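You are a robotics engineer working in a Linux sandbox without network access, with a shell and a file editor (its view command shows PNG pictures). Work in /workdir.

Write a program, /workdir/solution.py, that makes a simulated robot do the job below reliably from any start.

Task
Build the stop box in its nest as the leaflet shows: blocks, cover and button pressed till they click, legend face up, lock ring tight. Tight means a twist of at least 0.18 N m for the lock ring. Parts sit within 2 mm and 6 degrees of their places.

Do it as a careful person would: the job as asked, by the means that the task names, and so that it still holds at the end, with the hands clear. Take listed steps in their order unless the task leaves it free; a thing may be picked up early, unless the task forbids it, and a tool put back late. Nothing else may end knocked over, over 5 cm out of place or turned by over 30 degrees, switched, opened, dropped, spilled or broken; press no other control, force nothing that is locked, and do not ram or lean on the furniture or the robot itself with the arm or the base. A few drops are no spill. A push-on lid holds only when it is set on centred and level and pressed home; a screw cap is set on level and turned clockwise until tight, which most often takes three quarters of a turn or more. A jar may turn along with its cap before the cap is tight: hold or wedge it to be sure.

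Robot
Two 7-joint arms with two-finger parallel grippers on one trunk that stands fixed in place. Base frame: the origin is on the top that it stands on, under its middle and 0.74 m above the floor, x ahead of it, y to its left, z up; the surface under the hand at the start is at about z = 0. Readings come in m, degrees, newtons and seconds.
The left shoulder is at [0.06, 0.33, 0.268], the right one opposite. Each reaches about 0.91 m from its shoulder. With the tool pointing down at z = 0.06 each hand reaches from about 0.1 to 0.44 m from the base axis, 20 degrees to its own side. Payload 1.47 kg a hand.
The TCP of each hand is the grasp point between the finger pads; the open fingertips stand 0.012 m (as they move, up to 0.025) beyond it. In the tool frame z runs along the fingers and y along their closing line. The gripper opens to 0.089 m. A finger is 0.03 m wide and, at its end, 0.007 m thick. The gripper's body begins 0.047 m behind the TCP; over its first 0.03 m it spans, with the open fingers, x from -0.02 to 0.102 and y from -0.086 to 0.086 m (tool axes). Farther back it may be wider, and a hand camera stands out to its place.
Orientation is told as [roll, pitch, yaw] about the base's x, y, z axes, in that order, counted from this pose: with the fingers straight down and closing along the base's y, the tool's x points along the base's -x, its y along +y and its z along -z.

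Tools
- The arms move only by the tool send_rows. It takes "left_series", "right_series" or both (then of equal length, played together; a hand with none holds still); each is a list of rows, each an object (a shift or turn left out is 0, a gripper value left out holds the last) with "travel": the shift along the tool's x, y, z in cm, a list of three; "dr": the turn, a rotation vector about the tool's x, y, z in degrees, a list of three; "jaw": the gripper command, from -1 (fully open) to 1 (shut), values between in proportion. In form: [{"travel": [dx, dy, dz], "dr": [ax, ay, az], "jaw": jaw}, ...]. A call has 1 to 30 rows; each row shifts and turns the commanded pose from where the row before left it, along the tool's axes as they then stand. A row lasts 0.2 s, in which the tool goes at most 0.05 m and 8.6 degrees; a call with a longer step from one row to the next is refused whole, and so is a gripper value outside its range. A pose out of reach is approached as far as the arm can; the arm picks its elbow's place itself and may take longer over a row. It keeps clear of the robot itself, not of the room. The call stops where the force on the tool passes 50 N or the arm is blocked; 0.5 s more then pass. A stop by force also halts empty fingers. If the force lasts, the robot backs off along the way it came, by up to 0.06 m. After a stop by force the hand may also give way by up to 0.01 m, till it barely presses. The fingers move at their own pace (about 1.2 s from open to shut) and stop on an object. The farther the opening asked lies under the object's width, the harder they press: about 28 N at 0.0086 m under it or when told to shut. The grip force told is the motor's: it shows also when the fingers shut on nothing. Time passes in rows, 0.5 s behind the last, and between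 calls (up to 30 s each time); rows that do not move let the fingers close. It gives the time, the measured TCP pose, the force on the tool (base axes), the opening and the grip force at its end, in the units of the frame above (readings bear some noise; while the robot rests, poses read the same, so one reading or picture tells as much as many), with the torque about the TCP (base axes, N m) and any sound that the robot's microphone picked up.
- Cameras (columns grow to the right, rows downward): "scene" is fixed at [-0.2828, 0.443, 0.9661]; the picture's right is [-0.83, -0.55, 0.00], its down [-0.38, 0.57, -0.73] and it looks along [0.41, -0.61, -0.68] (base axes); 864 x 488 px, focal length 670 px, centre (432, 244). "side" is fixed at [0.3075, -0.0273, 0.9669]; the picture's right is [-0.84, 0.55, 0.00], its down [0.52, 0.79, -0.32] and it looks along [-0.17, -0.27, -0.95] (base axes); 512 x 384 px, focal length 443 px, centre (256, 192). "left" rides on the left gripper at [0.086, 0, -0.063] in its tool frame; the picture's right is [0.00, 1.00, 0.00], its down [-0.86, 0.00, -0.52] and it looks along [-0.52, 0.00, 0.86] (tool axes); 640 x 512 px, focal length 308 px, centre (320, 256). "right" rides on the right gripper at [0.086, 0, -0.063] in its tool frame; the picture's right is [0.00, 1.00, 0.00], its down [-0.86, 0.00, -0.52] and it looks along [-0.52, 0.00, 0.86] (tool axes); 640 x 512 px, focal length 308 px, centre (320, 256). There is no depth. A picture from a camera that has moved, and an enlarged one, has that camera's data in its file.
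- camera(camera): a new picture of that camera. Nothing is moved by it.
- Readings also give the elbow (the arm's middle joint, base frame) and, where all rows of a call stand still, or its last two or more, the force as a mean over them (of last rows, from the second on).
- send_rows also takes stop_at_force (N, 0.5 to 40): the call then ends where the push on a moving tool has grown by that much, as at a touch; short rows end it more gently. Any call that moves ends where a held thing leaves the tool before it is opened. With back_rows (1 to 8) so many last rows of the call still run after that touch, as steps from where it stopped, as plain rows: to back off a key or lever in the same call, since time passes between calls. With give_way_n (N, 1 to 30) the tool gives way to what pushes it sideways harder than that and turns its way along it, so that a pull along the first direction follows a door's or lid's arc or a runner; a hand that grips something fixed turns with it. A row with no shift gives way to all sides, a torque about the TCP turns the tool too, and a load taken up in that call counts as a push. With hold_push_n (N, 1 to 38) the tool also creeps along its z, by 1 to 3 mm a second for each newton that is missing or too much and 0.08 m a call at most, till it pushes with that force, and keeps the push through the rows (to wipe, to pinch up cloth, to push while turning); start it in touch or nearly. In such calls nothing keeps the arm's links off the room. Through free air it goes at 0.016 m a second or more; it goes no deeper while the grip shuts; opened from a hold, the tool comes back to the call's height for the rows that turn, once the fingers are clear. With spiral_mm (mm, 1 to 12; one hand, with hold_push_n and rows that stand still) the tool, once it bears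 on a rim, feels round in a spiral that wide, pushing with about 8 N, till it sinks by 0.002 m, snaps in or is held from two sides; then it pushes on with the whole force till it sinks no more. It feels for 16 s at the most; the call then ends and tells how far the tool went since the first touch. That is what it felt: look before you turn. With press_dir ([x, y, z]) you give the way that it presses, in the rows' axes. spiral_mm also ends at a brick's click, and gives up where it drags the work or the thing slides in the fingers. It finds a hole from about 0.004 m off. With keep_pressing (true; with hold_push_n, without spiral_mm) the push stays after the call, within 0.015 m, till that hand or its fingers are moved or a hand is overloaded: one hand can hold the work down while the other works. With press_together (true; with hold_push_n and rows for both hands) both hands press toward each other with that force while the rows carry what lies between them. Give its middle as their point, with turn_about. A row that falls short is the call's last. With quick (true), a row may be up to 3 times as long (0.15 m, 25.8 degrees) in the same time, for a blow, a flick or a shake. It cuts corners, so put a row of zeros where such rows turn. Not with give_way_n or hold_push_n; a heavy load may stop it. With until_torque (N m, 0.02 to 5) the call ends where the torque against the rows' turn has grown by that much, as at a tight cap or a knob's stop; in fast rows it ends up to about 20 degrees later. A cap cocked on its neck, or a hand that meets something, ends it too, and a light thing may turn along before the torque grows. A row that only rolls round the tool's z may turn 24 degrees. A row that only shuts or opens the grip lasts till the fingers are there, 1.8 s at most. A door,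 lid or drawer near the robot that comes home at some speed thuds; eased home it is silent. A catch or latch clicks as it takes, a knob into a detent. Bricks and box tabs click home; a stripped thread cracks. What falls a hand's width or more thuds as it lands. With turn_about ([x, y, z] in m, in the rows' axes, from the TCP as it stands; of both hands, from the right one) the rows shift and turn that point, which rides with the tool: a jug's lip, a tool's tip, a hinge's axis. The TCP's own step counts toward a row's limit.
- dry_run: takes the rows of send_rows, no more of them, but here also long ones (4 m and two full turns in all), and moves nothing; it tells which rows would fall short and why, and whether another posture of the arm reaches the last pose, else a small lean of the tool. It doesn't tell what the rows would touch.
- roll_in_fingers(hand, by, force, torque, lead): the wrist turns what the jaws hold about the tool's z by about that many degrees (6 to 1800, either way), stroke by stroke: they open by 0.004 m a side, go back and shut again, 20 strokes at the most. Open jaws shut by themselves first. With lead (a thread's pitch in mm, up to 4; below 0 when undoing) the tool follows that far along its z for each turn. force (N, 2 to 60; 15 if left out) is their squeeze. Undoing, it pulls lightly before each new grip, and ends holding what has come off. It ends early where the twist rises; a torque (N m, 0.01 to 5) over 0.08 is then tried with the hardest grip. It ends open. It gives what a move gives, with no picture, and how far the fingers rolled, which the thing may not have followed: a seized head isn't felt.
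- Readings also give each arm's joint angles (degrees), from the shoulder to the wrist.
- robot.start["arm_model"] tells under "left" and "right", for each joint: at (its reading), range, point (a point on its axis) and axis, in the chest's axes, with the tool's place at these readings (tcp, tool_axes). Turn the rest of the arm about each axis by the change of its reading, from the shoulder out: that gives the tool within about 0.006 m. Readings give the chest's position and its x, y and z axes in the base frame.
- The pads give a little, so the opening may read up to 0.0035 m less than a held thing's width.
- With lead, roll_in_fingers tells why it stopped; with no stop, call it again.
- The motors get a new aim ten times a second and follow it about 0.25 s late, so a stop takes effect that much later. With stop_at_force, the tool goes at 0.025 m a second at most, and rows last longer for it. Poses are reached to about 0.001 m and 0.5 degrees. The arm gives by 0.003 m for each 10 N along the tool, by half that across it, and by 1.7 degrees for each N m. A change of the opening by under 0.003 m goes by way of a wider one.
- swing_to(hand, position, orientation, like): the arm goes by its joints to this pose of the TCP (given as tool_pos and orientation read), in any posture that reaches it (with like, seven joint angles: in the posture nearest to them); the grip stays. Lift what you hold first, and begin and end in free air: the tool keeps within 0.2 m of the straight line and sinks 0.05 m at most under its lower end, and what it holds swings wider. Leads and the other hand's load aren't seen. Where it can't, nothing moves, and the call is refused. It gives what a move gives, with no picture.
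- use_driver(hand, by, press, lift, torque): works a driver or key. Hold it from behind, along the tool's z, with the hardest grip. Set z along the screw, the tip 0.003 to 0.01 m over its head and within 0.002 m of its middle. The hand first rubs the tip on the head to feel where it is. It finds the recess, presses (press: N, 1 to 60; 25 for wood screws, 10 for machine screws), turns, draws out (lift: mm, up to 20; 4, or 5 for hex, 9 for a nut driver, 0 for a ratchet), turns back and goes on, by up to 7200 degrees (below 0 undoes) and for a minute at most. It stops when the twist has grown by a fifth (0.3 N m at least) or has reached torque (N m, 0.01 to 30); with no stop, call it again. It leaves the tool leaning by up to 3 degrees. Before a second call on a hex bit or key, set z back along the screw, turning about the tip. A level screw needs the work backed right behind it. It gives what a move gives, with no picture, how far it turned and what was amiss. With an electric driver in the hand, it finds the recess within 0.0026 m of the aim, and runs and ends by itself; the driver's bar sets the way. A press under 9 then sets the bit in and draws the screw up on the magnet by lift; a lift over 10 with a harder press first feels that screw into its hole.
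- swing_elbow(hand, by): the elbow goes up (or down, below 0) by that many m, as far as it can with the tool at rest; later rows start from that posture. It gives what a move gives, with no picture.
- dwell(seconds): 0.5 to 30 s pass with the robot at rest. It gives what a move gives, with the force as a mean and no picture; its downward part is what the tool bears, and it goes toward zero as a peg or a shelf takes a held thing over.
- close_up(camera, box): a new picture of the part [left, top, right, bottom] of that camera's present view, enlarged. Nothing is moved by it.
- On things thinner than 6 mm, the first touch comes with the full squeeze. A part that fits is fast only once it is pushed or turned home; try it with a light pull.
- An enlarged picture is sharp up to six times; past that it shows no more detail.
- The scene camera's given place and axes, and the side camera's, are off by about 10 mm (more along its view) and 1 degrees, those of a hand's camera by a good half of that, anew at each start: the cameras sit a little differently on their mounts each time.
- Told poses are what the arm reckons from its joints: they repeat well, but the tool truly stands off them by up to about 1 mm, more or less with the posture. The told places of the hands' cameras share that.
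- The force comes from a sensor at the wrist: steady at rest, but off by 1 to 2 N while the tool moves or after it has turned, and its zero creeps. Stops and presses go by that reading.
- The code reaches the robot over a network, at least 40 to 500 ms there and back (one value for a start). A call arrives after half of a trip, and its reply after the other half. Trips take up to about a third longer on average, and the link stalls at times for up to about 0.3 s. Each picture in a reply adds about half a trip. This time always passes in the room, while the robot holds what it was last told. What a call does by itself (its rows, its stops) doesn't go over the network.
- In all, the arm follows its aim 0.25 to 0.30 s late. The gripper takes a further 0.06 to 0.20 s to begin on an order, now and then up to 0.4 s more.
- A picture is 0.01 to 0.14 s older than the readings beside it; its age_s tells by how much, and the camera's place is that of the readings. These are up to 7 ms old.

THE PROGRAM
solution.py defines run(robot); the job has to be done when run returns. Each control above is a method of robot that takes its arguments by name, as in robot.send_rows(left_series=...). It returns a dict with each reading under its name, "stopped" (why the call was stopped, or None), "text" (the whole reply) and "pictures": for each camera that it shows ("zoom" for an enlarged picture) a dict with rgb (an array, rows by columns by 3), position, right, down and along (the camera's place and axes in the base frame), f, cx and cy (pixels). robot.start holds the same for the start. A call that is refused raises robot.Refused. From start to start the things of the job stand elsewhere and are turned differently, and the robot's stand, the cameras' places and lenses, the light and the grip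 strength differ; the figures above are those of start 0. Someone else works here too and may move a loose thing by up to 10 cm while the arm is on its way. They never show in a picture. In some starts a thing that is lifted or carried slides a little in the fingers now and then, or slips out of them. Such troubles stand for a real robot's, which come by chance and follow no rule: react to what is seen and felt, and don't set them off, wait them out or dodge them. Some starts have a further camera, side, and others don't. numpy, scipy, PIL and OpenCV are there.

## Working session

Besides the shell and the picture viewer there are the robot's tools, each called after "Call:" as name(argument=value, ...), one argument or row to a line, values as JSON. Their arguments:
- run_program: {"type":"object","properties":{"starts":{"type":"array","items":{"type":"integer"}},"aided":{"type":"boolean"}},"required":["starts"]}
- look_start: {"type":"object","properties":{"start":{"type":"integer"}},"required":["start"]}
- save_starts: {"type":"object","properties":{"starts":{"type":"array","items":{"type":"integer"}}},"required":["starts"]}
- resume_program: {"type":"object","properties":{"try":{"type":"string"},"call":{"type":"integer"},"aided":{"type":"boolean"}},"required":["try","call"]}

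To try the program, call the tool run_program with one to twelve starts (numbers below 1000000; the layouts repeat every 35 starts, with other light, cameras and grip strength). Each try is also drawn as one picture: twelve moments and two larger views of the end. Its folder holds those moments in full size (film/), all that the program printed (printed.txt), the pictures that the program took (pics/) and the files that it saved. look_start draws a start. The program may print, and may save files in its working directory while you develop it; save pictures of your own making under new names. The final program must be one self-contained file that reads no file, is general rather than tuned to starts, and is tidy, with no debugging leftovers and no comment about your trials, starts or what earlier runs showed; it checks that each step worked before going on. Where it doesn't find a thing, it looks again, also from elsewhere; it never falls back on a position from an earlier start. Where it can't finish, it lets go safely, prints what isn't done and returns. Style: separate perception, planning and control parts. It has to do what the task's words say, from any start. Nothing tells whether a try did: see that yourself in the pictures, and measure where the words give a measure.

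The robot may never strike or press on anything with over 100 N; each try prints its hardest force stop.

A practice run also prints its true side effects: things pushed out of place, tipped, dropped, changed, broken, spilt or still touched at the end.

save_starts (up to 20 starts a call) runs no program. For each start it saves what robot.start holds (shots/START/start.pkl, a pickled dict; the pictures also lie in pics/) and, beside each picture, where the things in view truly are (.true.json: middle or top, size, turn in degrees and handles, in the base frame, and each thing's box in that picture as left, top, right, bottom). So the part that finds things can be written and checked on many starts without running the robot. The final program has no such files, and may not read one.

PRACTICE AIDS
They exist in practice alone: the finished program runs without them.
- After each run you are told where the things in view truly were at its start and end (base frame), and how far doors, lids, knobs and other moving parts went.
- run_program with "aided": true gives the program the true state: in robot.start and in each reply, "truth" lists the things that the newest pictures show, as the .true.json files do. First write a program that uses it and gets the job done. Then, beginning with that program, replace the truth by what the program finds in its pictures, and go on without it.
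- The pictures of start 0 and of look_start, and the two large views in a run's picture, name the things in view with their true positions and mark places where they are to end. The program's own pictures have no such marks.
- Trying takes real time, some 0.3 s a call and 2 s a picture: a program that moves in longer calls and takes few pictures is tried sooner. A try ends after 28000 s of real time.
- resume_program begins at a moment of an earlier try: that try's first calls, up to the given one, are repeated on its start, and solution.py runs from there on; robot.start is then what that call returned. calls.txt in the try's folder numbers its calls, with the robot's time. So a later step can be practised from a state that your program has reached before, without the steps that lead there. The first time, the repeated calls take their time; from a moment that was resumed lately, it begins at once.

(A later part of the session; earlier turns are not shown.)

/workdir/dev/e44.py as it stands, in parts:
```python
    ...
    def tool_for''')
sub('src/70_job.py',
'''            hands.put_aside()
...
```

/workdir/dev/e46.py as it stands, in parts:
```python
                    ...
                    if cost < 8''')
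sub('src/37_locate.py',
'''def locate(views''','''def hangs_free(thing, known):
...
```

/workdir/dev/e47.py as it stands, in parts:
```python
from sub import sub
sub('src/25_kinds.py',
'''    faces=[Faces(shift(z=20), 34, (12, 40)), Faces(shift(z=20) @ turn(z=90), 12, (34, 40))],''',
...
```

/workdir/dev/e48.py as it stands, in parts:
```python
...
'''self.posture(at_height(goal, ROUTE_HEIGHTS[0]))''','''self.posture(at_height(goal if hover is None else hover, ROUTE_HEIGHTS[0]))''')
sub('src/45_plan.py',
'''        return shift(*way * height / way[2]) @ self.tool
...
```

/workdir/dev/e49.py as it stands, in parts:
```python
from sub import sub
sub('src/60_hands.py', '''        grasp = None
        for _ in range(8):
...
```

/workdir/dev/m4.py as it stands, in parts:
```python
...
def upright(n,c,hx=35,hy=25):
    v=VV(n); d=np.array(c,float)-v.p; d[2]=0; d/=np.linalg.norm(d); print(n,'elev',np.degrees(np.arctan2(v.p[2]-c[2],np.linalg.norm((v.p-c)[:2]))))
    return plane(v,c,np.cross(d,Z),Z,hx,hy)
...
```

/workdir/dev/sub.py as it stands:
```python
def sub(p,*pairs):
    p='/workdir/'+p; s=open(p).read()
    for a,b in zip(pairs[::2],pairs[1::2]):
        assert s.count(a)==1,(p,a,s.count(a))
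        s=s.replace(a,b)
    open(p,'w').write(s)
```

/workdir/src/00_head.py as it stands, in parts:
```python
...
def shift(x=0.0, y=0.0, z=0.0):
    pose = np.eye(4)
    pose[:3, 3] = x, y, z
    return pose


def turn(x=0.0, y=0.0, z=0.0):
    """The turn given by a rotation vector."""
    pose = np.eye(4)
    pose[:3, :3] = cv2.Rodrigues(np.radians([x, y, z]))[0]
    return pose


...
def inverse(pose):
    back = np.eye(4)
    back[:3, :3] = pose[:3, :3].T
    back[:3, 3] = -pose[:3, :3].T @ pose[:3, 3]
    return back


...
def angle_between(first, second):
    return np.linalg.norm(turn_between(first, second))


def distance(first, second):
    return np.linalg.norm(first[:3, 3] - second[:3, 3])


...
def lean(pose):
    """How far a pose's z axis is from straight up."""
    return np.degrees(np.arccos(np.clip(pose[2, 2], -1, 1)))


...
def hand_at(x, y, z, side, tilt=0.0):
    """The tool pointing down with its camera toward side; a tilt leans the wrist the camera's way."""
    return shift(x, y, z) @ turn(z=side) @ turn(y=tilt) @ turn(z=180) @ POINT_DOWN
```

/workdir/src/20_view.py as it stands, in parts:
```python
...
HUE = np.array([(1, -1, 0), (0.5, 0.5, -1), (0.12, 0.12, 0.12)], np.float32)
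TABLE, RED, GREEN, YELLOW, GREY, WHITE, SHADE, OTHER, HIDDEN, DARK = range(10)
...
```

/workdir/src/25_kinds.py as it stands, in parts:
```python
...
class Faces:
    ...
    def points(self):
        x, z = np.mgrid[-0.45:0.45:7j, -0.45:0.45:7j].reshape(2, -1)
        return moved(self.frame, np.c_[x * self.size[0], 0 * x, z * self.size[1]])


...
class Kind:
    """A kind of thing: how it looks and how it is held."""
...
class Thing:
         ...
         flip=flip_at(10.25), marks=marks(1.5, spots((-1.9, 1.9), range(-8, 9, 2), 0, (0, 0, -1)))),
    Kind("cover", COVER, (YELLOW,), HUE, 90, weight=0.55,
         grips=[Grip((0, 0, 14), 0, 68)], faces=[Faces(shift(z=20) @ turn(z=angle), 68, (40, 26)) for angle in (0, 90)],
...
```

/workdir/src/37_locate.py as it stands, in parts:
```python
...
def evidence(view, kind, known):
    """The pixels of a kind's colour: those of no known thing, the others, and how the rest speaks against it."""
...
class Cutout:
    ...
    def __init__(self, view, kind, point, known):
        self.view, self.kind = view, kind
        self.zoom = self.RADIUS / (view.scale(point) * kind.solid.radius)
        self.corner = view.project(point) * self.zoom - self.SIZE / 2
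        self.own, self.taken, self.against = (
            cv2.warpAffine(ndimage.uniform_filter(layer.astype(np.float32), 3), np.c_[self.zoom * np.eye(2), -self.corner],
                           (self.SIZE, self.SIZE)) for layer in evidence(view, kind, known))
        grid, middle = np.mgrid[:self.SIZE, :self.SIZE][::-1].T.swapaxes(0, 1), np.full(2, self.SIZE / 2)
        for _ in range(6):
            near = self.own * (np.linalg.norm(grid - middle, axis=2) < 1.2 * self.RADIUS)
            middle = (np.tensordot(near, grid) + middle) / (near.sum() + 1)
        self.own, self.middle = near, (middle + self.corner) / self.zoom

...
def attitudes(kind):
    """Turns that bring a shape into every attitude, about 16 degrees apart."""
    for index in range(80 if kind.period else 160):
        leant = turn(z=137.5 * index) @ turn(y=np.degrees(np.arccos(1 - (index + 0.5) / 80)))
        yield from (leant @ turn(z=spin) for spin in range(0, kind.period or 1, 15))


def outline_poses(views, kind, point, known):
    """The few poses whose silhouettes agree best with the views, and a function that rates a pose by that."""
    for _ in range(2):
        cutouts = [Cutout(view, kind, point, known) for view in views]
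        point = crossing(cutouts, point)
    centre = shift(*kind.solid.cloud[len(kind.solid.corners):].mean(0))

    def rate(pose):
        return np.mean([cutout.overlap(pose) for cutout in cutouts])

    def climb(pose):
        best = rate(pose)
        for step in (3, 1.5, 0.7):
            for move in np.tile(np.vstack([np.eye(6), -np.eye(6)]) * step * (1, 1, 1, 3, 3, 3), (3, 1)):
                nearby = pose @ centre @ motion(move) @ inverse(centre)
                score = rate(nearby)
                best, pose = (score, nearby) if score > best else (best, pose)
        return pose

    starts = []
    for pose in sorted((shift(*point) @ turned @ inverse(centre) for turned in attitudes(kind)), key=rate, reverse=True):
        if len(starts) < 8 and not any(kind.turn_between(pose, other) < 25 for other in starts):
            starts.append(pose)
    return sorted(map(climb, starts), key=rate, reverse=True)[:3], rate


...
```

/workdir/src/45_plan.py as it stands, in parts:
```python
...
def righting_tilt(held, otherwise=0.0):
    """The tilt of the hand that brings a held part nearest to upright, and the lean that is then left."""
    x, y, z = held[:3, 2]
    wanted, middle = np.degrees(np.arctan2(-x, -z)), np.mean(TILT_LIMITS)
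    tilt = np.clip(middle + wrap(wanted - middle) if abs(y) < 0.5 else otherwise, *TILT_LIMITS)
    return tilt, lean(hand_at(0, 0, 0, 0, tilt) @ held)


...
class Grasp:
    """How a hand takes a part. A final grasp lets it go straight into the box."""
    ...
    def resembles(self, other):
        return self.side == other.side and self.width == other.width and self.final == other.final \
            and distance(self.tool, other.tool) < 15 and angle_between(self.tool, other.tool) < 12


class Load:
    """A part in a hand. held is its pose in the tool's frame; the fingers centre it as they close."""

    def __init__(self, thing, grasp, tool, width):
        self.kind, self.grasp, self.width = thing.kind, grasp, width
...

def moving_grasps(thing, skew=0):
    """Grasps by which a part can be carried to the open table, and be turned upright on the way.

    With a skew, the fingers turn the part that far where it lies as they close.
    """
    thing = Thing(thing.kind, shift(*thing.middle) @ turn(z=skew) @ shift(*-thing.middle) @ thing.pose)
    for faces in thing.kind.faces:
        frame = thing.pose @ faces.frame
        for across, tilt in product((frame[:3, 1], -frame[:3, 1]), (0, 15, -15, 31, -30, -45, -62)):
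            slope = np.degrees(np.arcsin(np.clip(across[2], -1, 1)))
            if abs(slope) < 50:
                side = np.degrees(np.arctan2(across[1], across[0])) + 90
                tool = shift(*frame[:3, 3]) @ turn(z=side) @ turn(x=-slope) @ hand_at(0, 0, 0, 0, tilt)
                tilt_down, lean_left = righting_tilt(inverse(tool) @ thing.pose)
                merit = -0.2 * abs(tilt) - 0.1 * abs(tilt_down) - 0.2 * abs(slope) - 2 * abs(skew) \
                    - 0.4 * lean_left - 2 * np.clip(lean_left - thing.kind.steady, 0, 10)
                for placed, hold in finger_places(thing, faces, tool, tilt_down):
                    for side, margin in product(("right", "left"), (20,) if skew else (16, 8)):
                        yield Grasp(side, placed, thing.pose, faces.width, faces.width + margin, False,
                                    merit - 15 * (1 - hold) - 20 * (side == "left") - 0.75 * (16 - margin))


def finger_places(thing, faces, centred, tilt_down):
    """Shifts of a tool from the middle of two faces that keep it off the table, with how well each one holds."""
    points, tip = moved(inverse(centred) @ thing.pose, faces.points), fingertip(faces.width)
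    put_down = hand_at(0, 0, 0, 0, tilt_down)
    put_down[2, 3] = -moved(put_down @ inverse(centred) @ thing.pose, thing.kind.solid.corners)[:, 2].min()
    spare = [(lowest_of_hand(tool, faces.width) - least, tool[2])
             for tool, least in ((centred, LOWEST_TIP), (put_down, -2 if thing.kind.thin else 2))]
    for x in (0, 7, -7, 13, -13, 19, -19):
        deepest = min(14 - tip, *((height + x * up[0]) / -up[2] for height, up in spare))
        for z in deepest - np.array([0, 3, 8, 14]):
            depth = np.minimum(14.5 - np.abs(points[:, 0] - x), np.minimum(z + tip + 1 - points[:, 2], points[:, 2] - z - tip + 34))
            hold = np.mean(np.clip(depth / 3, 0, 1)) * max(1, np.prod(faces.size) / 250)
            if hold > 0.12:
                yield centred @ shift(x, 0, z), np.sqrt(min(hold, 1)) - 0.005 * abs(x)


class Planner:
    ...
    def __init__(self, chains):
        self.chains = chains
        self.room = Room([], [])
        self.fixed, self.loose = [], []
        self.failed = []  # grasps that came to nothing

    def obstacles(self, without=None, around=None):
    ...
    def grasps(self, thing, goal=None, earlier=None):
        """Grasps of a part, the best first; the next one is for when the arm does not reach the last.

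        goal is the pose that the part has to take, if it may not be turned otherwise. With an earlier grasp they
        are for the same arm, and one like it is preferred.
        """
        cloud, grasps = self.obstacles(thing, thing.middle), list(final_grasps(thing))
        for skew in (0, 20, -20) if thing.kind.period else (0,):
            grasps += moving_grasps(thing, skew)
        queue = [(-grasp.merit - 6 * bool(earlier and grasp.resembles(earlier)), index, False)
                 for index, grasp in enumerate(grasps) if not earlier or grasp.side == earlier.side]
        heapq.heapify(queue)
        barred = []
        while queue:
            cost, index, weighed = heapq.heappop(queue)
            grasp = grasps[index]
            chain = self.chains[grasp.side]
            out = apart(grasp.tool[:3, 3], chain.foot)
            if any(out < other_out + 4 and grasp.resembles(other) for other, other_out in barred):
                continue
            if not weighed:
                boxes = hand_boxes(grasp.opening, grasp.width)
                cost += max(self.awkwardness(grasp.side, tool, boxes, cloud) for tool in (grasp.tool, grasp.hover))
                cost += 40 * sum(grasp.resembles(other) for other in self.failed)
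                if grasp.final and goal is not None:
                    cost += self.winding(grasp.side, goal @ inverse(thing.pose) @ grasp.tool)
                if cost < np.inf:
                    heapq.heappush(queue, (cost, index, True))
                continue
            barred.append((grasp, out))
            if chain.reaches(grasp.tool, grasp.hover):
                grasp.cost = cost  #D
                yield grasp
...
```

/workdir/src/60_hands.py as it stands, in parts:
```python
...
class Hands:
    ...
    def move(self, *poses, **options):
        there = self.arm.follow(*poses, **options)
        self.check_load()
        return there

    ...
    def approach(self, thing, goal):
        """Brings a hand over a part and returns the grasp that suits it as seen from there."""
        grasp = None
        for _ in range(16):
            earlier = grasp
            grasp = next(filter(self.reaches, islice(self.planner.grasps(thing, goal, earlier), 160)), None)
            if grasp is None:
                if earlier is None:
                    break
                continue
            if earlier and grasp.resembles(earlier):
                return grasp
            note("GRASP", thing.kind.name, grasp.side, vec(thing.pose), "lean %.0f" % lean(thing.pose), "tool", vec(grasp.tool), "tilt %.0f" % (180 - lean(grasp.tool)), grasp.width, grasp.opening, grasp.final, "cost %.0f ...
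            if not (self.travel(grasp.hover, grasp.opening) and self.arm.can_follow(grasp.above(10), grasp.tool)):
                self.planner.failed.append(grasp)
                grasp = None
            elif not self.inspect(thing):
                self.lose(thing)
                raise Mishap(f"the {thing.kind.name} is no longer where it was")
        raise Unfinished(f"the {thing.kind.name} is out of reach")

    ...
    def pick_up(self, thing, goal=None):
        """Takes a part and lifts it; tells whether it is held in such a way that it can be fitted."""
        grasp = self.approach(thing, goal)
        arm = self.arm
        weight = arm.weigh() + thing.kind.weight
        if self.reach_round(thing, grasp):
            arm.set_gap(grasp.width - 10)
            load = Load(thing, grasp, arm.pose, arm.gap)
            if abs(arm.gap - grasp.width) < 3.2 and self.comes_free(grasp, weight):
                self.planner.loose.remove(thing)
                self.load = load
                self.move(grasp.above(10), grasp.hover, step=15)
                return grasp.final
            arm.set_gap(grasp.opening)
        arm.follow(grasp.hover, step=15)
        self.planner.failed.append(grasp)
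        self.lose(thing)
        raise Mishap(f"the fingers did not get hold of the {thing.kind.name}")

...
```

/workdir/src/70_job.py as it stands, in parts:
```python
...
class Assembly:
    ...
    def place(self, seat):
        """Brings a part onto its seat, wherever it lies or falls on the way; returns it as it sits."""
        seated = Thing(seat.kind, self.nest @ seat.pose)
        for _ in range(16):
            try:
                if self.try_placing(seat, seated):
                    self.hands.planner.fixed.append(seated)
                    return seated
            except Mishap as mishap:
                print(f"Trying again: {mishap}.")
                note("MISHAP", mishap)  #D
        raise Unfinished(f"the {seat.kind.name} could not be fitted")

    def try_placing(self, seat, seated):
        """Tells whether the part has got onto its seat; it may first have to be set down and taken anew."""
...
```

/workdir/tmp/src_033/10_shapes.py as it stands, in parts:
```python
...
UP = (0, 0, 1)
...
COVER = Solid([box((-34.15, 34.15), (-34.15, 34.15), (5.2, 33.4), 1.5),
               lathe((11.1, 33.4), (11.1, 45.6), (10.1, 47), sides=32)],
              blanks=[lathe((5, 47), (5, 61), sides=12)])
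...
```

```bash
cd /workdir; grep -v "^    \|^view\|^   option\|^   marks" runs/047_start187/log.txt | sed -n '/^STEP cover/,$p' | head -110 | cut -c1-220
```

```text
STEP cover
GRASP cover right [ 233.61 -463.07    0.     81.  ] lean 0 tool [ 233.61 -463.07   31.89   -9.  ] tilt 0 68 83 True cost -16
settle cover 0.86 [ 0. -2.]
fit cover [ 0.14  0.41 -0.   -0.   -0.    0.43] 0.99
truth cover err [-0.26  0.34  2.1 ] yaw 0.4 tilt 0 lean 0.0 [0.0, 0.061]
FAULT cover [ 233.3 -464.2  150.1   -8.6]
SLIPPED cover
MISHAP the cover slipped out of the fingers
LEAD cover [ 227.79 -469.97   15.  ]
locate cover 0.05 flat 0.02 [ 222.52 -468.49  127.41] lean 170.8 180.0
LEAD cover [  27.17 -483.71   31.  ]
locate cover 1.67 flat 0.97 [  32.91 -491.97   22.4 ] lean 135.7 180.0
truth cover err [ 1.91 -1.97 -2.6 ] yaw 0.5 tilt 137 lean 135.7 [-0.02, 0.071]
thing cover [  22.92 -471.1    46.07  114.46] 0
thing legend [358.68 -58.57  16.   -89.86] 0.89
thing ring [ 129.21 -475.25    0.      0.  ] 0.68
thing button [ 423.25 -550.64    0.      0.  ] 0.96
GRASP cover right [  22.92 -471.1    46.07  114.46] lean 136 tool [  33.03 -492.66   41.44  -64.85] tilt 15 68 76 False cost 74
PUT ASIDE [ 249.42 -527.64   22.19  179.85] lean 49 False
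LEAD cover [ 224.53 -527.7    15.  ]
locate cover 1.89 flat 1.04 [ 172.39 -527.25   22.2 ] lean 136.0 180.0
truth cover err [-2.61 -0.25 -2.8 ] yaw 0.6 tilt 137 lean 136.0 [-0.02, 0.071]
thing cover [ 195.38 -527.67   46.01   -0.37] 0
thing legend [358.68 -58.57  16.   -89.86] 0.89
thing ring [ 129.21 -475.25    0.      0.  ] 0.68
thing button [ 423.25 -550.64    0.      0.  ] 0.96
GRASP cover right [ 195.38 -527.67   46.01   -0.37] lean 136 tool [ 176.86 -527.46   48.9   179.21] tilt 15 68 84 False cost 51
PUT ASIDE [ 249.29 -527.72   22.69 -179.94] lean 49 False
LEAD cover [ 224.32 -527.69   15.  ]
locate cover 1.87 flat 1.06 [ 172.   -528.59   22.03] lean 136.3 180.0
truth cover err [-2.    0.41 -2.97] yaw 0.4 tilt 137 lean 136.3 [-0.02, 0.071]
thing cover [ 194.86 -528.54   45.96   90.35] 0
thing legend [358.68 -58.57  16.   -89.86] 0.89
thing ring [ 129.21 -475.25    0.      0.  ] 0.68
thing button [ 423.25 -550.64    0.      0.  ] 0.96
GRASP cover right [ 194.86 -528.54   45.96   90.35] lean 136 tool [ 176.42 -528.66   48.78 -179.7 ] tilt 15 68 84 False cost 51
PUT ASIDE [ 249.27 -528.01   22.81   90.1 ] lean 49 False
LEAD cover [ 224.13 -528.04   15.  ]
locate cover 1.91 flat 1.05 [ 172.17 -528.41   21.87] lean 136.1 180.0
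truth cover err [-1.83 -0.41 -3.13] yaw 0.4 tilt 137 lean 136.1 [-0.02, 0.071]
thing cover [ 195.13 -528.48   45.71    0.36] 0
thing legend [358.68 -58.57  16.   -89.86] 0.89
thing ring [ 129.21 -475.25    0.      0.  ] 0.68
thing button [ 423.25 -550.64    0.      0.  ] 0.96
GRASP cover right [ 195.13 -528.48   45.71    0.36] lean 136 tool [ 176.63 -528.53   48.58 -179.96] tilt 15 68 84 False cost 51
PUT ASIDE [ 248.83 -527.79   22.95  179.97] lean 49 False
LEAD cover [ 223.75 -527.8    15.  ]
locate cover 1.86 flat 1.07 [ 173.4  -529.07   22.17] lean 136.1 180.0
truth cover err [-2.6  -0.07 -2.83] yaw 0.3 tilt 137 lean 136.1 [-0.02, 0.071]
thing cover [ 196.36 -528.47   46.01   91.35] 0
thing legend [358.68 -58.57  16.   -89.86] 0.89
thing ring [ 129.21 -475.25    0.      0.  ] 0.68
thing button [ 423.25 -550.64    0.      0.  ] 0.96
GRASP cover right [ 196.36 -528.47   46.01   91.35] lean 136 tool [ 177.86 -528.89   48.89 -178.61] tilt 15 68 84 False cost 51
PUT ASIDE [ 249.45 -527.8    22.71   90.  ] lean 49 False
LEAD cover [ 224.4 -527.8   15. ]
locate cover 1.90 flat 1.04 [ 172.18 -528.2    21.98] lean 135.9 180.0
truth cover err [-2.82 -0.2  -3.02] yaw -0.0 tilt 137 lean 135.9 [-0.02, 0.071]
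thing cover [ 195.2  -528.28   45.76   89.96] 0
thing legend [358.68 -58.57  16.   -89.86] 0.89
thing ring [ 129.21 -475.25    0.      0.  ] 0.68
thing button [ 423.25 -550.64    0.      0.  ] 0.96
GRASP cover right [ 195.2  -528.28   45.76   89.96] lean 136 tool [ 176.66 -528.27   48.67  179.92] tilt 15 68 84 False cost 51
PUT ASIDE [ 248.71 -527.9    22.85   89.9 ] lean 49 False
LEAD cover [ 223.79 -527.85   15.  ]
locate cover 1.88 flat 1.05 [ 172.19 -528.17   22.08] lean 136.0 180.0
truth cover err [-1.81 -0.17 -2.92] yaw 0.2 tilt 137 lean 136.0 [-0.02, 0.071]
thing cover [ 195.18 -528.22   45.89   90.22] 0
thing legend [358.68 -58.57  16.   -89.86] 0.89
thing ring [ 129.21 -475.25    0.      0.  ] 0.68
thing button [ 423.25 -550.64    0.      0.  ] 0.96
GRASP cover right [ 195.18 -528.22   45.89   90.22] lean 136 tool [ 176.66 -528.31   48.78 -179.87] tilt 15 68 84 False cost 51
PUT ASIDE [ 248.94 -528.07   22.81   89.81] lean 49 False
LEAD cover [ 224.   -528.01   15.  ]
locate cover 1.87 flat 1.02 [ 171.99 -528.27   21.89] lean 135.9 180.0
truth cover err [-2.01 -0.27 -3.11] yaw 0.1 tilt 137 lean 135.9 [-0.02, 0.071]
thing cover [ 195.03 -528.24   45.66   90.13] 0
thing legend [358.68 -58.57  16.   -89.86] 0.89
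thing ring [ 129.21 -475.25    0.      0.  ] 0.68
thing button [ 423.25 -550.64    0.      0.  ] 0.96
GRASP cover right [ 195.03 -528.24   45.66   90.13] lean 136 tool [ 176.48 -528.28   48.57 -179.88] tilt 15 68 84 False cost 51
PUT ASIDE [ 249.35 -527.8    22.46   90.  ] lean 49 False
LEAD cover [ 224.41 -527.8    15.  ]
locate cover 1.84 flat 1.03 [ 172.48 -528.19   22.13] lean 136.3 180.0
truth cover err [-2.52 -0.19 -2.87] yaw 0.1 tilt 137 lean 136.3 [-0.02, 0.071]
thing cover [ 195.36 -528.16   46.05   90.11] 0
thing legend [358.68 -58.57  16.   -89.86] 0.89
thing ring [ 129.21 -475.25    0.      0.  ] 0.68
thing button [ 423.25 -550.64    0.      0.  ] 0.96
GRASP cover right [ 195.36 -528.16   46.05   90.11] lean 136 tool [ 176.91 -528.2    48.88 -179.9 ] tilt 15 68 84 False cost 51
PUT ASIDE [ 249.19 -527.79   22.93   90.  ] lean 49 False
LEAD cover [ 224.14 -527.8    15.  ]
locate cover 1.76 flat 1.03 [ 171.74 -528.25   22.18] lean 136.5 180.0
truth cover err [-2.26 -0.25 -2.82] yaw 0.2 tilt 137 lean 136.5 [-0.02, 0.071]
thing cover [ 194.52 -528.36   46.19   90.15] 0
thing legend [358.68 -58.57  16.   -89.86] 0.89
thing ring [ 129.21 -475.25    0.      0.  ] 0.68
thing button [ 423.25 -550.64    0.      0.  ] 0.96
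GRASP cover right [ 194.52 -528.36   46.19   90.15] lean 136 tool [ 176.12 -528.43   48.96 -179.96] tilt 15 68 84 False cost 51
PUT ASIDE [ 249.44 -527.67   23.03   90.02] lean 50 False
LEAD cover [ 224.19 -527.71   15.  ]
locate cover 1.83 flat 1.02 [ 172.13 -528.49   22.23] lean 136.1 180.0
truth cover err [-1.87  0.51 -2.77] yaw 0.3 tilt 137 lean 136.1 [-0.02, 0.071]
thing cover [ 195.08 -528.59   46.08   90.29] 0
thing legend [358.68 -58.57  16.   -89.86] 0.89
thing ring [ 129.21 -475.25    0.      0.  ] 0.68
thing button [ 423.25 -550.64    0.      0.  ] 0.96
GRASP cover right [ 195.08 -528.59   46.08   90.29] lean 136 tool [ 176.58 -528.71   48.95 -179.85] tilt 15 68 84 False cost 51
PUT ASIDE [ 249.1  -527.9    22.62   89.9 ] lean 49 False
LEAD cover [ 224.16 -527.85   15.  ]
```

```bash
cd /workdir; grep -v "^view\|^   option\|^   marks\|^thing" runs/047_start180/log.txt | sed -n '/^STEP green/,$p' | awk '/^GRASP/{print; n=0; p=1; next} /^MISHAP/{for(i=(n>6?n-6:0);i<n;i++)print b[i]; print; p=0} p{b[n++]=$0}' | cut -c1-190 | head -75
```

```text
GRASP green block right [231.8   15.17   0.   159.  ] lean 0 tool [225.27  17.68  54.36 159.  ] tilt 0 34 49 True cost -15
    134.6 r send_ 1 [ 232.9 -370.9  129.8  -89.7] F [0.3 0.  0.4] tz 0.0 gap 39.9 0.0 J [-66  -9 178  83]
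    135.9 r send_ 2 [ 233.1 -370.8  170.6  -89.7] F [ 0.2 -0.3  0.3] tz 0.01 gap 39.9 0.1 J [-68  -7 172  83]
    137.8 r send_ 1 [ 233.1 -370.7  170.3  -89.7] F [ 0.2 -0.4  0.1] tz 0.0 gap 0.0 22.7 J [-68  -7 172  83]
    138.9 r send_ 1 [ 233.1 -370.7  170.3  -89.7] F [ 0.4 -0.2  0.4] tz 0.0 gap 0.0 23.0 J [-68  -7 172  83]
    140.8 r send_ 1 [ 233.1 -370.7  170.3  -89.7] F [ 0.3 -0.2  0.5] tz 0.01 gap 38.1 0.0 J [-68  -7 172  83]
SLIPPED green block
MISHAP the green block slipped out of the fingers
GRASP green block right [ 240.9  -364.79   14.49  -88.4 ] lean 19 tool [ 227.09 -370.94   55.8   -77.17] tilt 36 34 50 False cost 67
    190.6 r swing 0 [ 209.8 -408.   149.5  -77.4] F [ 0.4 -0.5  0.6] tz 0.05 gap 50.1 0.1 J [-45  -2 169   8]
    192.2 r send_ 2 [ 210.2 -407.6  110.7  -77.2] F [0.6 0.1 0.8] tz 0.05 gap 50.1 0.1 J [-38  -2 173   4]
    207.2 r dwell 0 [ 210.1 -407.5  110.8  -77.3] F [ 0.4 -0.2  0.4] tz 0.03 gap 50.1 0.0 J [-39  -2 173   4]
    208.2 r send_ 1 [ 210.  -407.5  110.8  -77.3] F [ 0.3 -0.1  0.4] tz 0.03 gap 50.1 0.1 J [-39  -2 173   4]
    213.2 r send_ 15 [ 222.8 -375.8   70.2  -77.3] F [1.4 0.9 0.8] tz -0.02 gap 49.5 0.0 J [-86 -91 177  68] stopped in row 13 (right hand): the force on the tool changed by as much as was a
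    214.9 r send_ 4 [ 209.2 -408.2  111.6  -77.3] F [-0.2 -0.1 -0.1] tz -0.01 gap 50.1 0.0 J [-91 -79 170  68]
MISHAP the fingers did not get hold of the green block
GRASP green block right [ 240.17 -364.22   14.18  -89.94] lean 20 tool [ 239.78 -364.18   57.16    0.05] tilt 15 12 20 False cost 81
    270.1 r swing 0 [ 257.8 -363.9  150.     0.1] F [0.2 0.1 0.1] tz 0.01 gap 20.1 0.1 J [-38   0 161  -7]
    271.7 r send_ 2 [ 257.9 -364.2  111.5    0.1] F [-0.1  0.5  0.1] tz 0.02 gap 20.1 0.0 J [-33   0 165  -6]
    287.2 r dwell 0 [ 257.9 -364.2  111.8    0.1] F [0.1 0.6 0.2] tz 0.03 gap 20.1 0.1 J [-33   0 165  -6]
    288.3 r send_ 1 [ 257.9 -364.2  111.8    0.1] F [-0.3  0.4  0.2] tz 0.02 gap 20.1 0.1 J [-33   0 165  -6]
    291.0 r send_ 13 [ 244.4 -364.4   78.4    0.1] F [-0.2 -0.3  1.9] tz 0.0 gap 20.1 0.0 J [-30  -1 170  -6] stopped in row 10 (right hand): the force on the tool changed by as much as was 
    292.5 r send_ 3 [ 257.8 -363.3  112.3    0.1] F [ 0.3 -0.5  0. ] tz -0.01 gap 20.1 0.1 J [-33   0 165  -6]
MISHAP the fingers did not get hold of the green block
GRASP green block right [ 239.95 -363.88   14.31   90.1 ] lean 19 tool [ 257.79 -364.22   50.75    0.26] tilt 15 12 20 False cost 85
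    352.4 r swing 0 [ 275.4 -364.2  199.4    0.6] F [0.3 0.  0. ] tz 0.0 gap 20.1 0.0 J [-37   0 152  -7]
    354.4 r send_ 4 [ 275.9 -364.9  105.6    0.4] F [-0.1 -0.2  0.5] tz -0.01 gap 20.1 0.0 J [-27   0 162  -7]
    368.1 r dwell 0 [ 275.8 -365.1  105.8    0.4] F [ 0.1 -0.1  0.1] tz -0.01 gap 20.1 0.0 J [-27   0 162  -7]
    369.1 r send_ 1 [ 275.8 -365.1  105.8    0.4] F [0.2 0.  0.2] tz 0.0 gap 20.1 0.1 J [-27   0 162  -7]
    371.9 r send_ 13 [ 262.8 -364.1   72.4    0.4] F [0.1 0.  0.8] tz 0.0 gap 20.1 0.0 J [-24  -1 167  -7] stopped in row 9 (right hand): the force on the tool changed by as much as was aske
    373.3 r send_ 3 [ 275.3 -365.   106.2    0.3] F [ 0.  -0.1 -0.3] tz 0.0 gap 20.1 0.0 J [-28   0 163  -6]
MISHAP the fingers did not get hold of the green block
GRASP green block right [ 239.95 -364.53   14.26  -88.86] lean 19 tool [ 226.76 -385.93   53.91  -77.48] tilt 36 34 50 False cost 79
    424.6 r swing 0 [ 208.8 -422.   199.6  -77.4] F [0.1 0.1 0.2] tz 0.0 gap 50.1 0.0 J [-46  -1 162   8]
    426.8 r send_ 4 [ 208.6 -421.8  108.4  -77.3] F [ 0.  -0.5  0.5] tz 0.02 gap 50.1 0.2 J [-34   0 171   0]
    439.2 r dwell 0 [ 208.6 -421.9  108.5  -77.3] F [-0.3 -0.5  0.4] tz 0.0 gap 50.1 0.0 J [-35   0 171   1]
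    440.3 r send_ 1 [ 208.6 -421.9  108.5  -77.3] F [-0.2 -0.5  0.5] tz 0.01 gap 50.1 0.1 J [-35   0 171   1]
    444.1 r send_ 15 [ 221.5 -392.3   71.5  -77.4] F [0.4 0.8 1.8] tz -0.06 gap 49.5 0.1 J [-34  24 176  -8] stopped in row 12 (right hand): the force on the tool changed by as much as was a
    445.8 r send_ 4 [ 208.  -422.4  109.5  -77.5] F [ 0.3 -0.2 -0.4] tz 0.03 gap 50.1 0.0 J [-36  18 170  -7]
MISHAP the fingers did not get hold of the green block
GRASP green block right [ 240.16 -364.93   15.    -89.52] lean 19 tool [ 221.58 -364.7    61.94    0.35] tilt 15 12 20 False cost 88
    499.2 r swing 0 [ 239.2 -363.7  149.3    0.3] F [-0.1  0.7 -0.3] tz 0.03 gap 20.1 0.0 J [-43   0 164  -7]
    500.8 r send_ 2 [ 239.9 -364.4  116.5    0.2] F [-0.2  0.5 -0.1] tz 0.02 gap 20.1 0.0 J [-39   0 168  -6]
    513.5 r dwell 0 [ 240.  -364.3  116.7    0.2] F [ 0.   0.5 -0.1] tz 0.01 gap 20.1 0.1 J [-39   0 168  -6]
    514.6 r send_ 1 [ 240.  -364.3  116.7    0.2] F [0.  0.4 0.1] tz 0.02 gap 20.1 0.0 J [-39   0 168  -6]
    517.4 r send_ 12 [ 225.8 -364.6   82.6    0.2] F [-0.7 -0.1  1.4] tz 0.01 gap 20.1 0.0 J [-37   0 173  -6] stopped in row 10 (right hand): the force on the tool changed by as much as was
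    518.8 r send_ 3 [ 239.4 -363.9  117.5    0.2] F [-0.2  0.  -0.4] tz 0.0 gap 20.1 0.1 J [-39   0 168  -6]
MISHAP the fingers did not get hold of the green block
GRASP green block right [ 240.17 -364.83   14.88  -89.86] lean 19 tool [ 258.58 -373.93   59.15  -19.9 ] tilt 15 12 32 False cost 107
    578.0 r swing 0 [ 275.5 -379.2  149.4  -20. ] F [ 0.3  0.2 -0.3] tz 0.01 gap 32.1 0.0 J [-32   0 158   5]
    579.6 r send_ 2 [ 275.5 -379.9  114.   -20. ] F [ 0.3  0.1 -0.1] tz 0.02 gap 32.1 0.0 J [-28   0 161   5]
    592.4 r dwell 0 [ 275.5 -380.   114.   -20. ] F [ 0.1 -0.1 -0.2] tz 0.0 gap 32.1 0.0 J [-28   0 161   5]
    593.5 r send_ 1 [ 275.5 -380.   114.   -20. ] F [-0.1  0.1 -0.2] tz 0.0 gap 32.1 0.0 J [-28   0 161   5]
    596.6 r send_ 12 [ 259.  -374.5   71.1  -20. ] F [-0.1  0.6  1.3] tz -0.01 gap 32.1 0.2 J [-24   0 167   5] stopped in row 12 (right hand): the force on the tool changed by as much as wa
    598.3 r send_ 4 [ 274.6 -379.   114.4  -19.8] F [ 0.1  0.  -0.3] tz 0.0 gap 32.1 0.0 J [-28   0 162   5]
MISHAP the fingers did not get hold of the green block
GRASP green block left [ 240.18 -364.63   14.44  -89.64] lean 19 tool [ 214.66 -364.51   57.23    0.36] tilt 0 12 20 False cost 100
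GRASP green block right [ 240.18 -364.63   14.44  -89.64] lean 19 tool [ 245.96 -364.34   53.82    0.13] tilt 31 12 20 False cost 113
    694.1 r swing 0 [ 281.3 -363.8  259.9    0.1] F [-0.1 -0.1  0.1] tz -0.02 gap 20.1 0.1 J [-22   0 133  -5]
    696.7 r send_ 7 [ 282.1 -363.9  108.7    0.3] F [ 0.1 -0.2  0.1] tz -0.01 gap 20.1 0.1 J [-10   0 148  -4]
    710.4 r dwell 0 [ 282.1 -363.8  109.     0.3] F [0.1 0.1 0. ] tz 0.01 gap 20.1 0.0 J [-10   0 149  -4]
    711.4 r send_ 1 [ 282.1 -363.8  109.     0.3] F [0.1 0.  0. ] tz 0.0 gap 20.1 0.1 J [-10   0 149  -4]
    714.5 r send_ 15 [ 255.8 -364.    75.8    0.2] F [ 0.2 -0.2  0.9] tz 0.0 gap 20.1 0.1 J [-10  -1 155  -4] stopped in row 11 (right hand): the force on the tool changed by as much as was 
    716.0 r send_ 3 [ 281.4 -363.9  109.1    0.3] F [-0.2  0.  -0.2] tz 0.0 gap 20.1 0.1 J [-10   0 149  -4]
MISHAP the fingers did not get hold of the green block
GRASP green block left [ 240.09 -364.73   14.85  -89.17] lean 19 tool [ 233.69 -364.44   57.75    0.83] tilt 1 12 20 False cost 100
    770.8 l swing 0 [ 233.  -362.7  150.1    0.6] F [1.  1.  0.5] tz -0.01 gap 19.5 0.0 J [70  5 21 77]
    772.4 l send_ 2 [ 233.7 -362.9  113.4    0.6] F [0.9 0.7 0.6] tz -0.01 gap 19.5 0.1 J [64  4 38 78]
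    793.1 l dwell 0 [ 233.7 -362.9  113.1    0.6] F [1.  0.6 0.2] tz -0.01 gap 19.5 0.1 J [64  4 38 78]
    794.2 l send_ 1 [ 221.2 -362.9  112.2    0.6] F [0.9 0.8 0.7] tz -0.01 gap 19.5 0.1 J [62  4 42 79]
    797.4 l send_ 13 [ 220.8 -363.8   79.5    0.6] F [-0.4  0.4  1. ] tz 0.01 gap 19.5 0.2 J [64 19 44 84] stopped in row 10 (left hand): the force on the tool changed by as much as was aske
    798.9 l send_ 3 [ 219.9 -364.3  112.2    1.1] F [ 0.2 -0.7 -0.2] tz -0.01 gap 19.5 0.0 J [62 19 42 84]
MISHAP the fingers did not get hold of the green block
GRASP green block right [ 240.33 -364.79   14.86  -89.59] lean 19 tool [ 231.57 -379.29   54.31  -58.3 ] tilt 36 34 54 False cost 113
    858.2 r swing 0 [ 226.1 -420.1  400.   -58.2] F [ 0.3 -0.4 -0.5] tz 0.02 gap 53.7 0.0 J [-36   0 123  10]
```

```bash
cd /workdir; cat dev/mv.py; ls runs/047_start180/pics | tail -5; grep -n "^view" runs/047_start180/log.txt | sed -n '14,24p'; grep -n "^locate" runs/047_start180/log.txt | head -3
```

```text
from devlib import *
# mv.py run:i run:j ... : show views from several runs
ims=[]
for a in sys.argv[1:]:
    run,i=a.split(':'); r,s=run.split('/'); V,get=run_views(f'{r}_start{s}'); v=get(int(i))
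    im=draw(v,[(KINDS[n].solid,T) for n,T in v.info.get('items',[])]).copy(); cv2.putText(im,a,(5,20),0,.7,(255,255,255),2); ims.append(im)
save('o.png',montage(ims,3 if len(ims)!=4 else 2,(560,448) if len(ims)>2 else None))
816_zoom.png
820_zoom.json
820_zoom.png
825_zoom.json
825_zoom.png
71:view 13
80:view 14
106:view 15
109:view 16
112:view 17
161:view 18
164:view 19
167:view 20
216:view 21
219:view 22
222:view 23
137:locate green block 1.64 flat 1.02 [ 233.83 -364.65   35.32] lean 18.8 180.0
192:locate green block 1.55 flat 1.01 [ 232.61 -364.21   34.84] lean 20.1 180.0
247:locate green block 1.70 flat 1.00 [ 232.77 -364.1    35.1 ] lean 19.1 180.0
```

```bash
cd /workdir/dev; PYTHONPATH=.:$PYTHONPATH python3 mv.py 047/180:15 047/180:16 047/180:17 047/180:19; grep -n "send_\|swing" ../runs/047_start180/calls.txt | sed -n '1,3p'; wc -l ../runs/047_start180/calls.txt
```

```text
1:1 1.4 s send_rows
2:2 3.0 s send_rows
4:4 7.1 s swing_to
818 ../runs/047_start180/calls.txt
```

View /workdir/tmp/o.png

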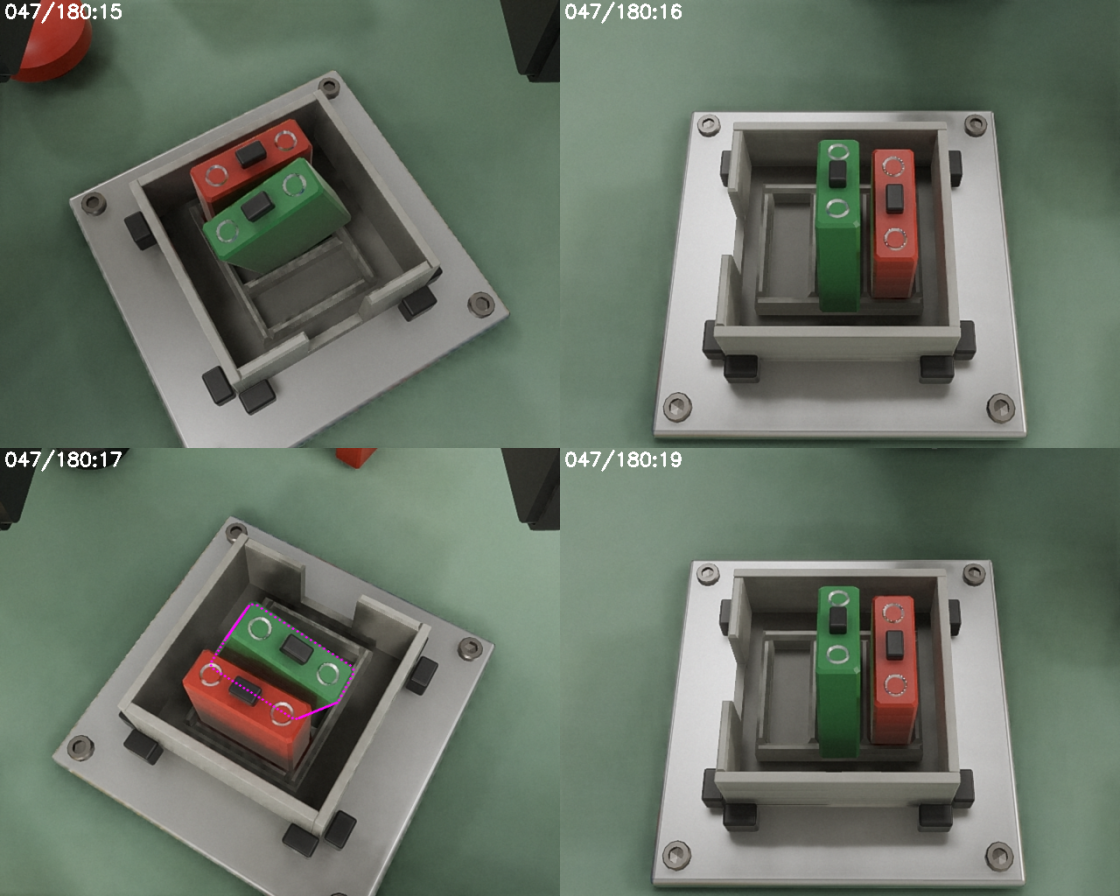

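```bash
cd /workdir/dev; cat devlib.py | head -50; cat > e50.py <<'EOF'
from sub import sub
sub('src/45_plan.py', '''def moving_grasps(thing, skew=0):
    """Grasps by which a part can be carried to the open table, and be turned upright on the way.

    With a skew, the fingers turn the part that far where it lies as they close.
    """
    thing = Thing(thing.kind, shift(*thing.middle) @ turn(z=skew) @ shift(*-thing.middle) @ thing.pose)
    for faces in thing.kind.faces:
        frame = thing.pose @ faces.frame
        for across, tilt in product((frame[:3, 1], -frame[:3, 1]), (0, 15, -15, 31, -30, -45, -62)):
            slope = np.degrees(np.arcsin(np.clip(across[2], -1, 1)))
            if abs(slope) < 50:
                side = np.degrees(np.arctan2(across[1], across[0])) + 90
                tool = shift(*frame[:3, 3]) @ turn(z=side) @ turn(x=-slope) @ hand_at(0, 0, 0, 0, tilt)
                tilt_down, lean_left = righting_tilt(inverse(tool) @ thing.pose)
                merit = -0.2 * abs(tilt) - 0.1 * abs(tilt_down) - 0.2 * abs(slope) - 2 * abs(skew) \\
                    - 0.4 * lean_left - 2 * np.clip(lean_left - thing.kind.steady, 0, 10)
                for placed, hold in finger_places(thing, faces, tool, tilt_down):
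                    for side, margin in product(("right", "left"), (20,) if skew else (16, 8)):
                        yield Grasp(side, placed, thing.pose, faces.width, faces.width + margin, False,
                                    merit - 15 * (1 - hold) - 20 * (side == "left") - 0.75 * (16 - margin))
''', '''def slope(direction):
    return np.degrees(np.arcsin(np.clip(direction[2], -1, 1)))


def nudges(thing, faces):
    """Turns that the fingers can give a part as they close on two faces: none, on the spot, or toward upright."""
    yield np.zeros(3)
    if thing.kind.period:
        yield from np.outer((20, -20), UP)
        across = (thing.pose @ faces.frame)[:3, 1]
        if 6 < abs(slope(across)) < 30:
            yield slope(across) * np.cross(UP, across) / np.hypot(*across[:2])


def moving_grasps(thing, faces, nudge):
    """Grasps by which a part can be carried to the open table, and be turned upright on the way."""
    thing = Thing(thing.kind, shift(*thing.middle) @ turn(*nudge) @ shift(*-thing.middle) @ thing.pose)
    frame = thing.pose @ faces.frame
    for across, tilt in product((frame[:3, 1], -frame[:3, 1]), (0, 15, -15, 31, -30, -45, -62)):
        if abs(slope(across)) < 50:
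            side = np.degrees(np.arctan2(across[1], across[0])) + 90
            tool = shift(*frame[:3, 3]) @ turn(z=side) @ turn(x=-slope(across)) @ hand_at(0, 0, 0, 0, tilt)
            tilt_down, lean_left = righting_tilt(inverse(tool) @ thing.pose)
            merit = -0.2 * abs(tilt) - 0.1 * abs(tilt_down) - 0.2 * abs(slope(across)) - np.abs(nudge) @ (1, 1, 2) \\
                - 0.4 * lean_left - 2 * np.clip(lean_left - thing.kind.steady, 0, 10)
            for placed, hold in finger_places(thing, faces, tool, tilt_down):
                for side, margin in product(("right", "left"), (20,) if nudge.any() else (16, 8)):
                    yield Grasp(side, placed, thing.pose, faces.width, faces.width + margin, False,
                                merit - 15 * (1 - hold) - 20 * (side == "left") - 0.75 * (16 - margin))
''', '''            depth = np.minimum(14.5 - np.abs(points[:, 0] - x), np.minimum(z + tip + 1 - points[:, 2], points[:, 2] - z - tip + 34))
''', '''            behind_tip = z + tip - points[:, 2]
            depth = np.min([14.5 - np.abs(points[:, 0] - x), behind_tip + 1, 34 - behind_tip], axis=0)
''', '''        for skew in (0, 20, -20) if thing.kind.period else (0,):
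            grasps += moving_grasps(thing, skew)
''', '''        for faces in thing.kind.faces:
            for nudge in nudges(thing, faces):
                grasps += moving_grasps(thing, faces, nudge)
''', '''            and distance(self.tool, other.tool) < 15 and angle_between(self.tool, other.tool) < 12
''', '''            and distance(self.tool, other.tool) < 15 and angle_between(self.tool, other.tool) < 12

    def repeats(self, other):
        """Whether two grasps do the same to a part that lies the same way up, wherever that is."""
        return self.width == other.width and abs(lean(self.part) - lean(other.part)) < 10 \\
            and abs(lean(self.tool) - lean(other.tool)) < 5
''', '''        self.failed = []  # grasps that came to nothing
''', '''        self.tried = []  # grasps that did not bring the present part into the box
''', '''                cost += 40 * sum(grasp.resembles(other) for other in self.failed)
''', '''                cost += sum(32 * grasp.resembles(other) + 8 * grasp.repeats(other) for other in self.tried)
''')
sub('src/60_hands.py', '''                self.planner.failed.append(grasp)
                grasp = None''', '''                self.planner.tried.append(grasp)
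                grasp = None''', '''                self.load = load
                self.move(''', '''                self.load = load
                if not grasp.final:
                    self.planner.tried.append(grasp)
                self.move(''', '''        self.planner.failed.append(grasp)
        self.lose''', '''        self.planner.tried.append(grasp)
        self.lose''')
sub('src/70_job.py', '''        seated = Thing(seat.kind, self.nest @ seat.pose)
        for _ in range(16):
            try:
                if self.try_placing(seat, seated):
                    self.hands.planner.fixed.append(seated)
''', '''        planner, seated = self.hands.planner, Thing(seat.kind, self.nest @ seat.pose)
        planner.tried.clear()
        for _ in range(16):
            try:
                if self.try_placing(seat, seated):
                    planner.fixed.append(seated)
''')
sub('src/25_kinds.py', '''Kind("cover", COVER, (YELLOW,), HUE, 90, weight=0.55,''', '''Kind("cover", COVER, (YELLOW,), HUE, 90, weight=0.55, steady=36,''')
sub('src/37_locate.py', '''        self.own, self.taken, self.against = (
            cv2.warpAffine(ndimage.uniform_filter(layer.astype(np.float32), 3), np.c_[self.zoom * np.eye(2), -self.corner],
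                           (self.SIZE, self.SIZE)) for layer in evidence(view, kind, known))
''', '''        window = np.c_[self.zoom * np.eye(2), -self.corner]
        self.own, self.taken, self.against = (
            cv2.warpAffine(ndimage.uniform_filter(layer.astype(np.float32), 3), window, (self.SIZE, self.SIZE))
            for layer in evidence(view, kind, known))
''', '''    starts = []
    for pose in sorted((shift(*point) @ turned @ inverse(centre) for turned in attitudes(kind)), key=rate, reverse=True):
''', '''    starts, poses = [], [shift(*point) @ turned @ inverse(centre) for turned in attitudes(kind)]
    for pose in sorted(poses, key=rate, reverse=True):
''')
EOF
PYTHONPATH=.:$PYTHONPATH python3 e50.py; ./build.sh; ls ../shots | head -3
```

```text
import glob
from common import *
np.set_printoptions(precision=2,suppress=True,linewidth=170)
for _f in sorted(glob.glob('/workdir/src/[0-9]*.py')): exec(compile(open(_f).read(),_f,'exec'))
def pic_tool(p):
    T=np.eye(4); u,_,vt=np.linalg.svd(np.column_stack([p['right'],p['down'],p['along']])); T[:3,:3]=u@vt; T[:3,3]=np.array(p['position'])*1000
    return T@inverse(CAMERA_MOUNT)
def draw(v,items,flip=True):
    im=np.ascontiguousarray(v.rgb.copy())
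    for solid,pose,*scr in items:
        e=v.edges(solid,pose,*scr)
        for u,o in zip(e.pixels,e.outline): cv2.circle(im,tuple(np.round(u*16).astype(int)),14,(255,0,255) if o else (0,255,255),-1,cv2.LINE_AA,4)
    return im[::-1,::-1] if flip else im
class Cam(Camera):
    def __init__(s,m=None): Camera.__init__(s); s.mount=CAMERA_MOUNT if m is None else m
def LV(run,name,cam):
    d=pickle.load(open(f'/workdir/runs/{run}/{name}.pkl','rb')); return View(d,d['tool'],d['gap'],cam)
def things(run): return pickle.load(open(f'/workdir/runs/{run}/things.pkl','rb'))
def vec(T): return np.r_[T[:3,3],turn_between(np.eye(4),T)]
import os
RUN={int(p.split('start')[-1]):os.path.basename(p) for p in sorted(glob.glob('/workdir/runs/02[1-4]_start*'))}
def has(run,n): return os.path.exists(f'/workdir/runs/{run}/{n}.pkl')
def tpose(t): return shift(t['centre'][0]*1000,t['centre'][1]*1000,0)@turn(z=t['yaw'])
BUNDLE=pickle.load(open('/workdir/dev/bundle.pkl','rb'))
def truecam(s):
    c=Cam(CAMERA_MOUNT@motion(BUNDLE[s][:6])); c.learn_colours([LV(RUN[s],n,c) for n in ('s2','s3','s5')]); return c
def true_parts(s):
    out=[]
    for t in things(RUN[s]):
        n=t['name']
        for key,name,solid in (('red contact','red block',BLOCK),('green contact','green block',BLOCK),('gland','gland',GLAND),('box cover','cover',COVER),('legend','legend',LEGEND),('lock ring','ring',RING),('mushroom','button',BUTTON),('box base','nest',NEST)):
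            if key in n:
                T=tpose(t)
                if name=='gland': T=T@shift(-12,0,0)
                if name=='legend': T[2,3]=16
                if name=='cover': T[2,3]=0
                if not any(o[0]==name and distance(o[2],T)<8 for o in out): out.append((name,solid,T))
    return out
PAL=np.array([(150,200,170),(255,0,0),(0,120,0),(255,220,0),(60,60,200),(255,255,255),(30,70,70),(150,100,60),(0,0,0),(120,0,120)],np.uint8)
def crop(v,pt,half=45,size=200,labels=True,items=()):
    c=v.project(np.array(pt,float)); o=c-half; k=size/(2*half)
    M=np.array([[k,0,-k*o[0]],[0,k,-k*o[1]]])
    im=cv2.warpAffine(v.rgb,M,(size,size),flags=cv2.INTER_CUBIC)
    for S,T in items:
        for u in v.edges(S,T).pixels: cv2.circle(im,tuple(np.round((u-o)*k*16).astype(int)),12,(255,0,255),-1,cv2.LINE_AA,4)
    if not labels: return im[::-1,::-1]
    return np.vstack([im[::-1,::-1],cv2.warpAffine(PAL[v.colours],M,(size,size),flags=cv2.INTER_NEAREST)[::-1,::-1]])
def chains():
    d,_=load(0); chest=shift(*np.multiply(d['chest position'],1000)); chest[:3,:3]=np.transpose(d['chest axes'])
    return {side:Chain(d['arm_model'][side],chest) for side in ('right','left')}
0
1
10
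```

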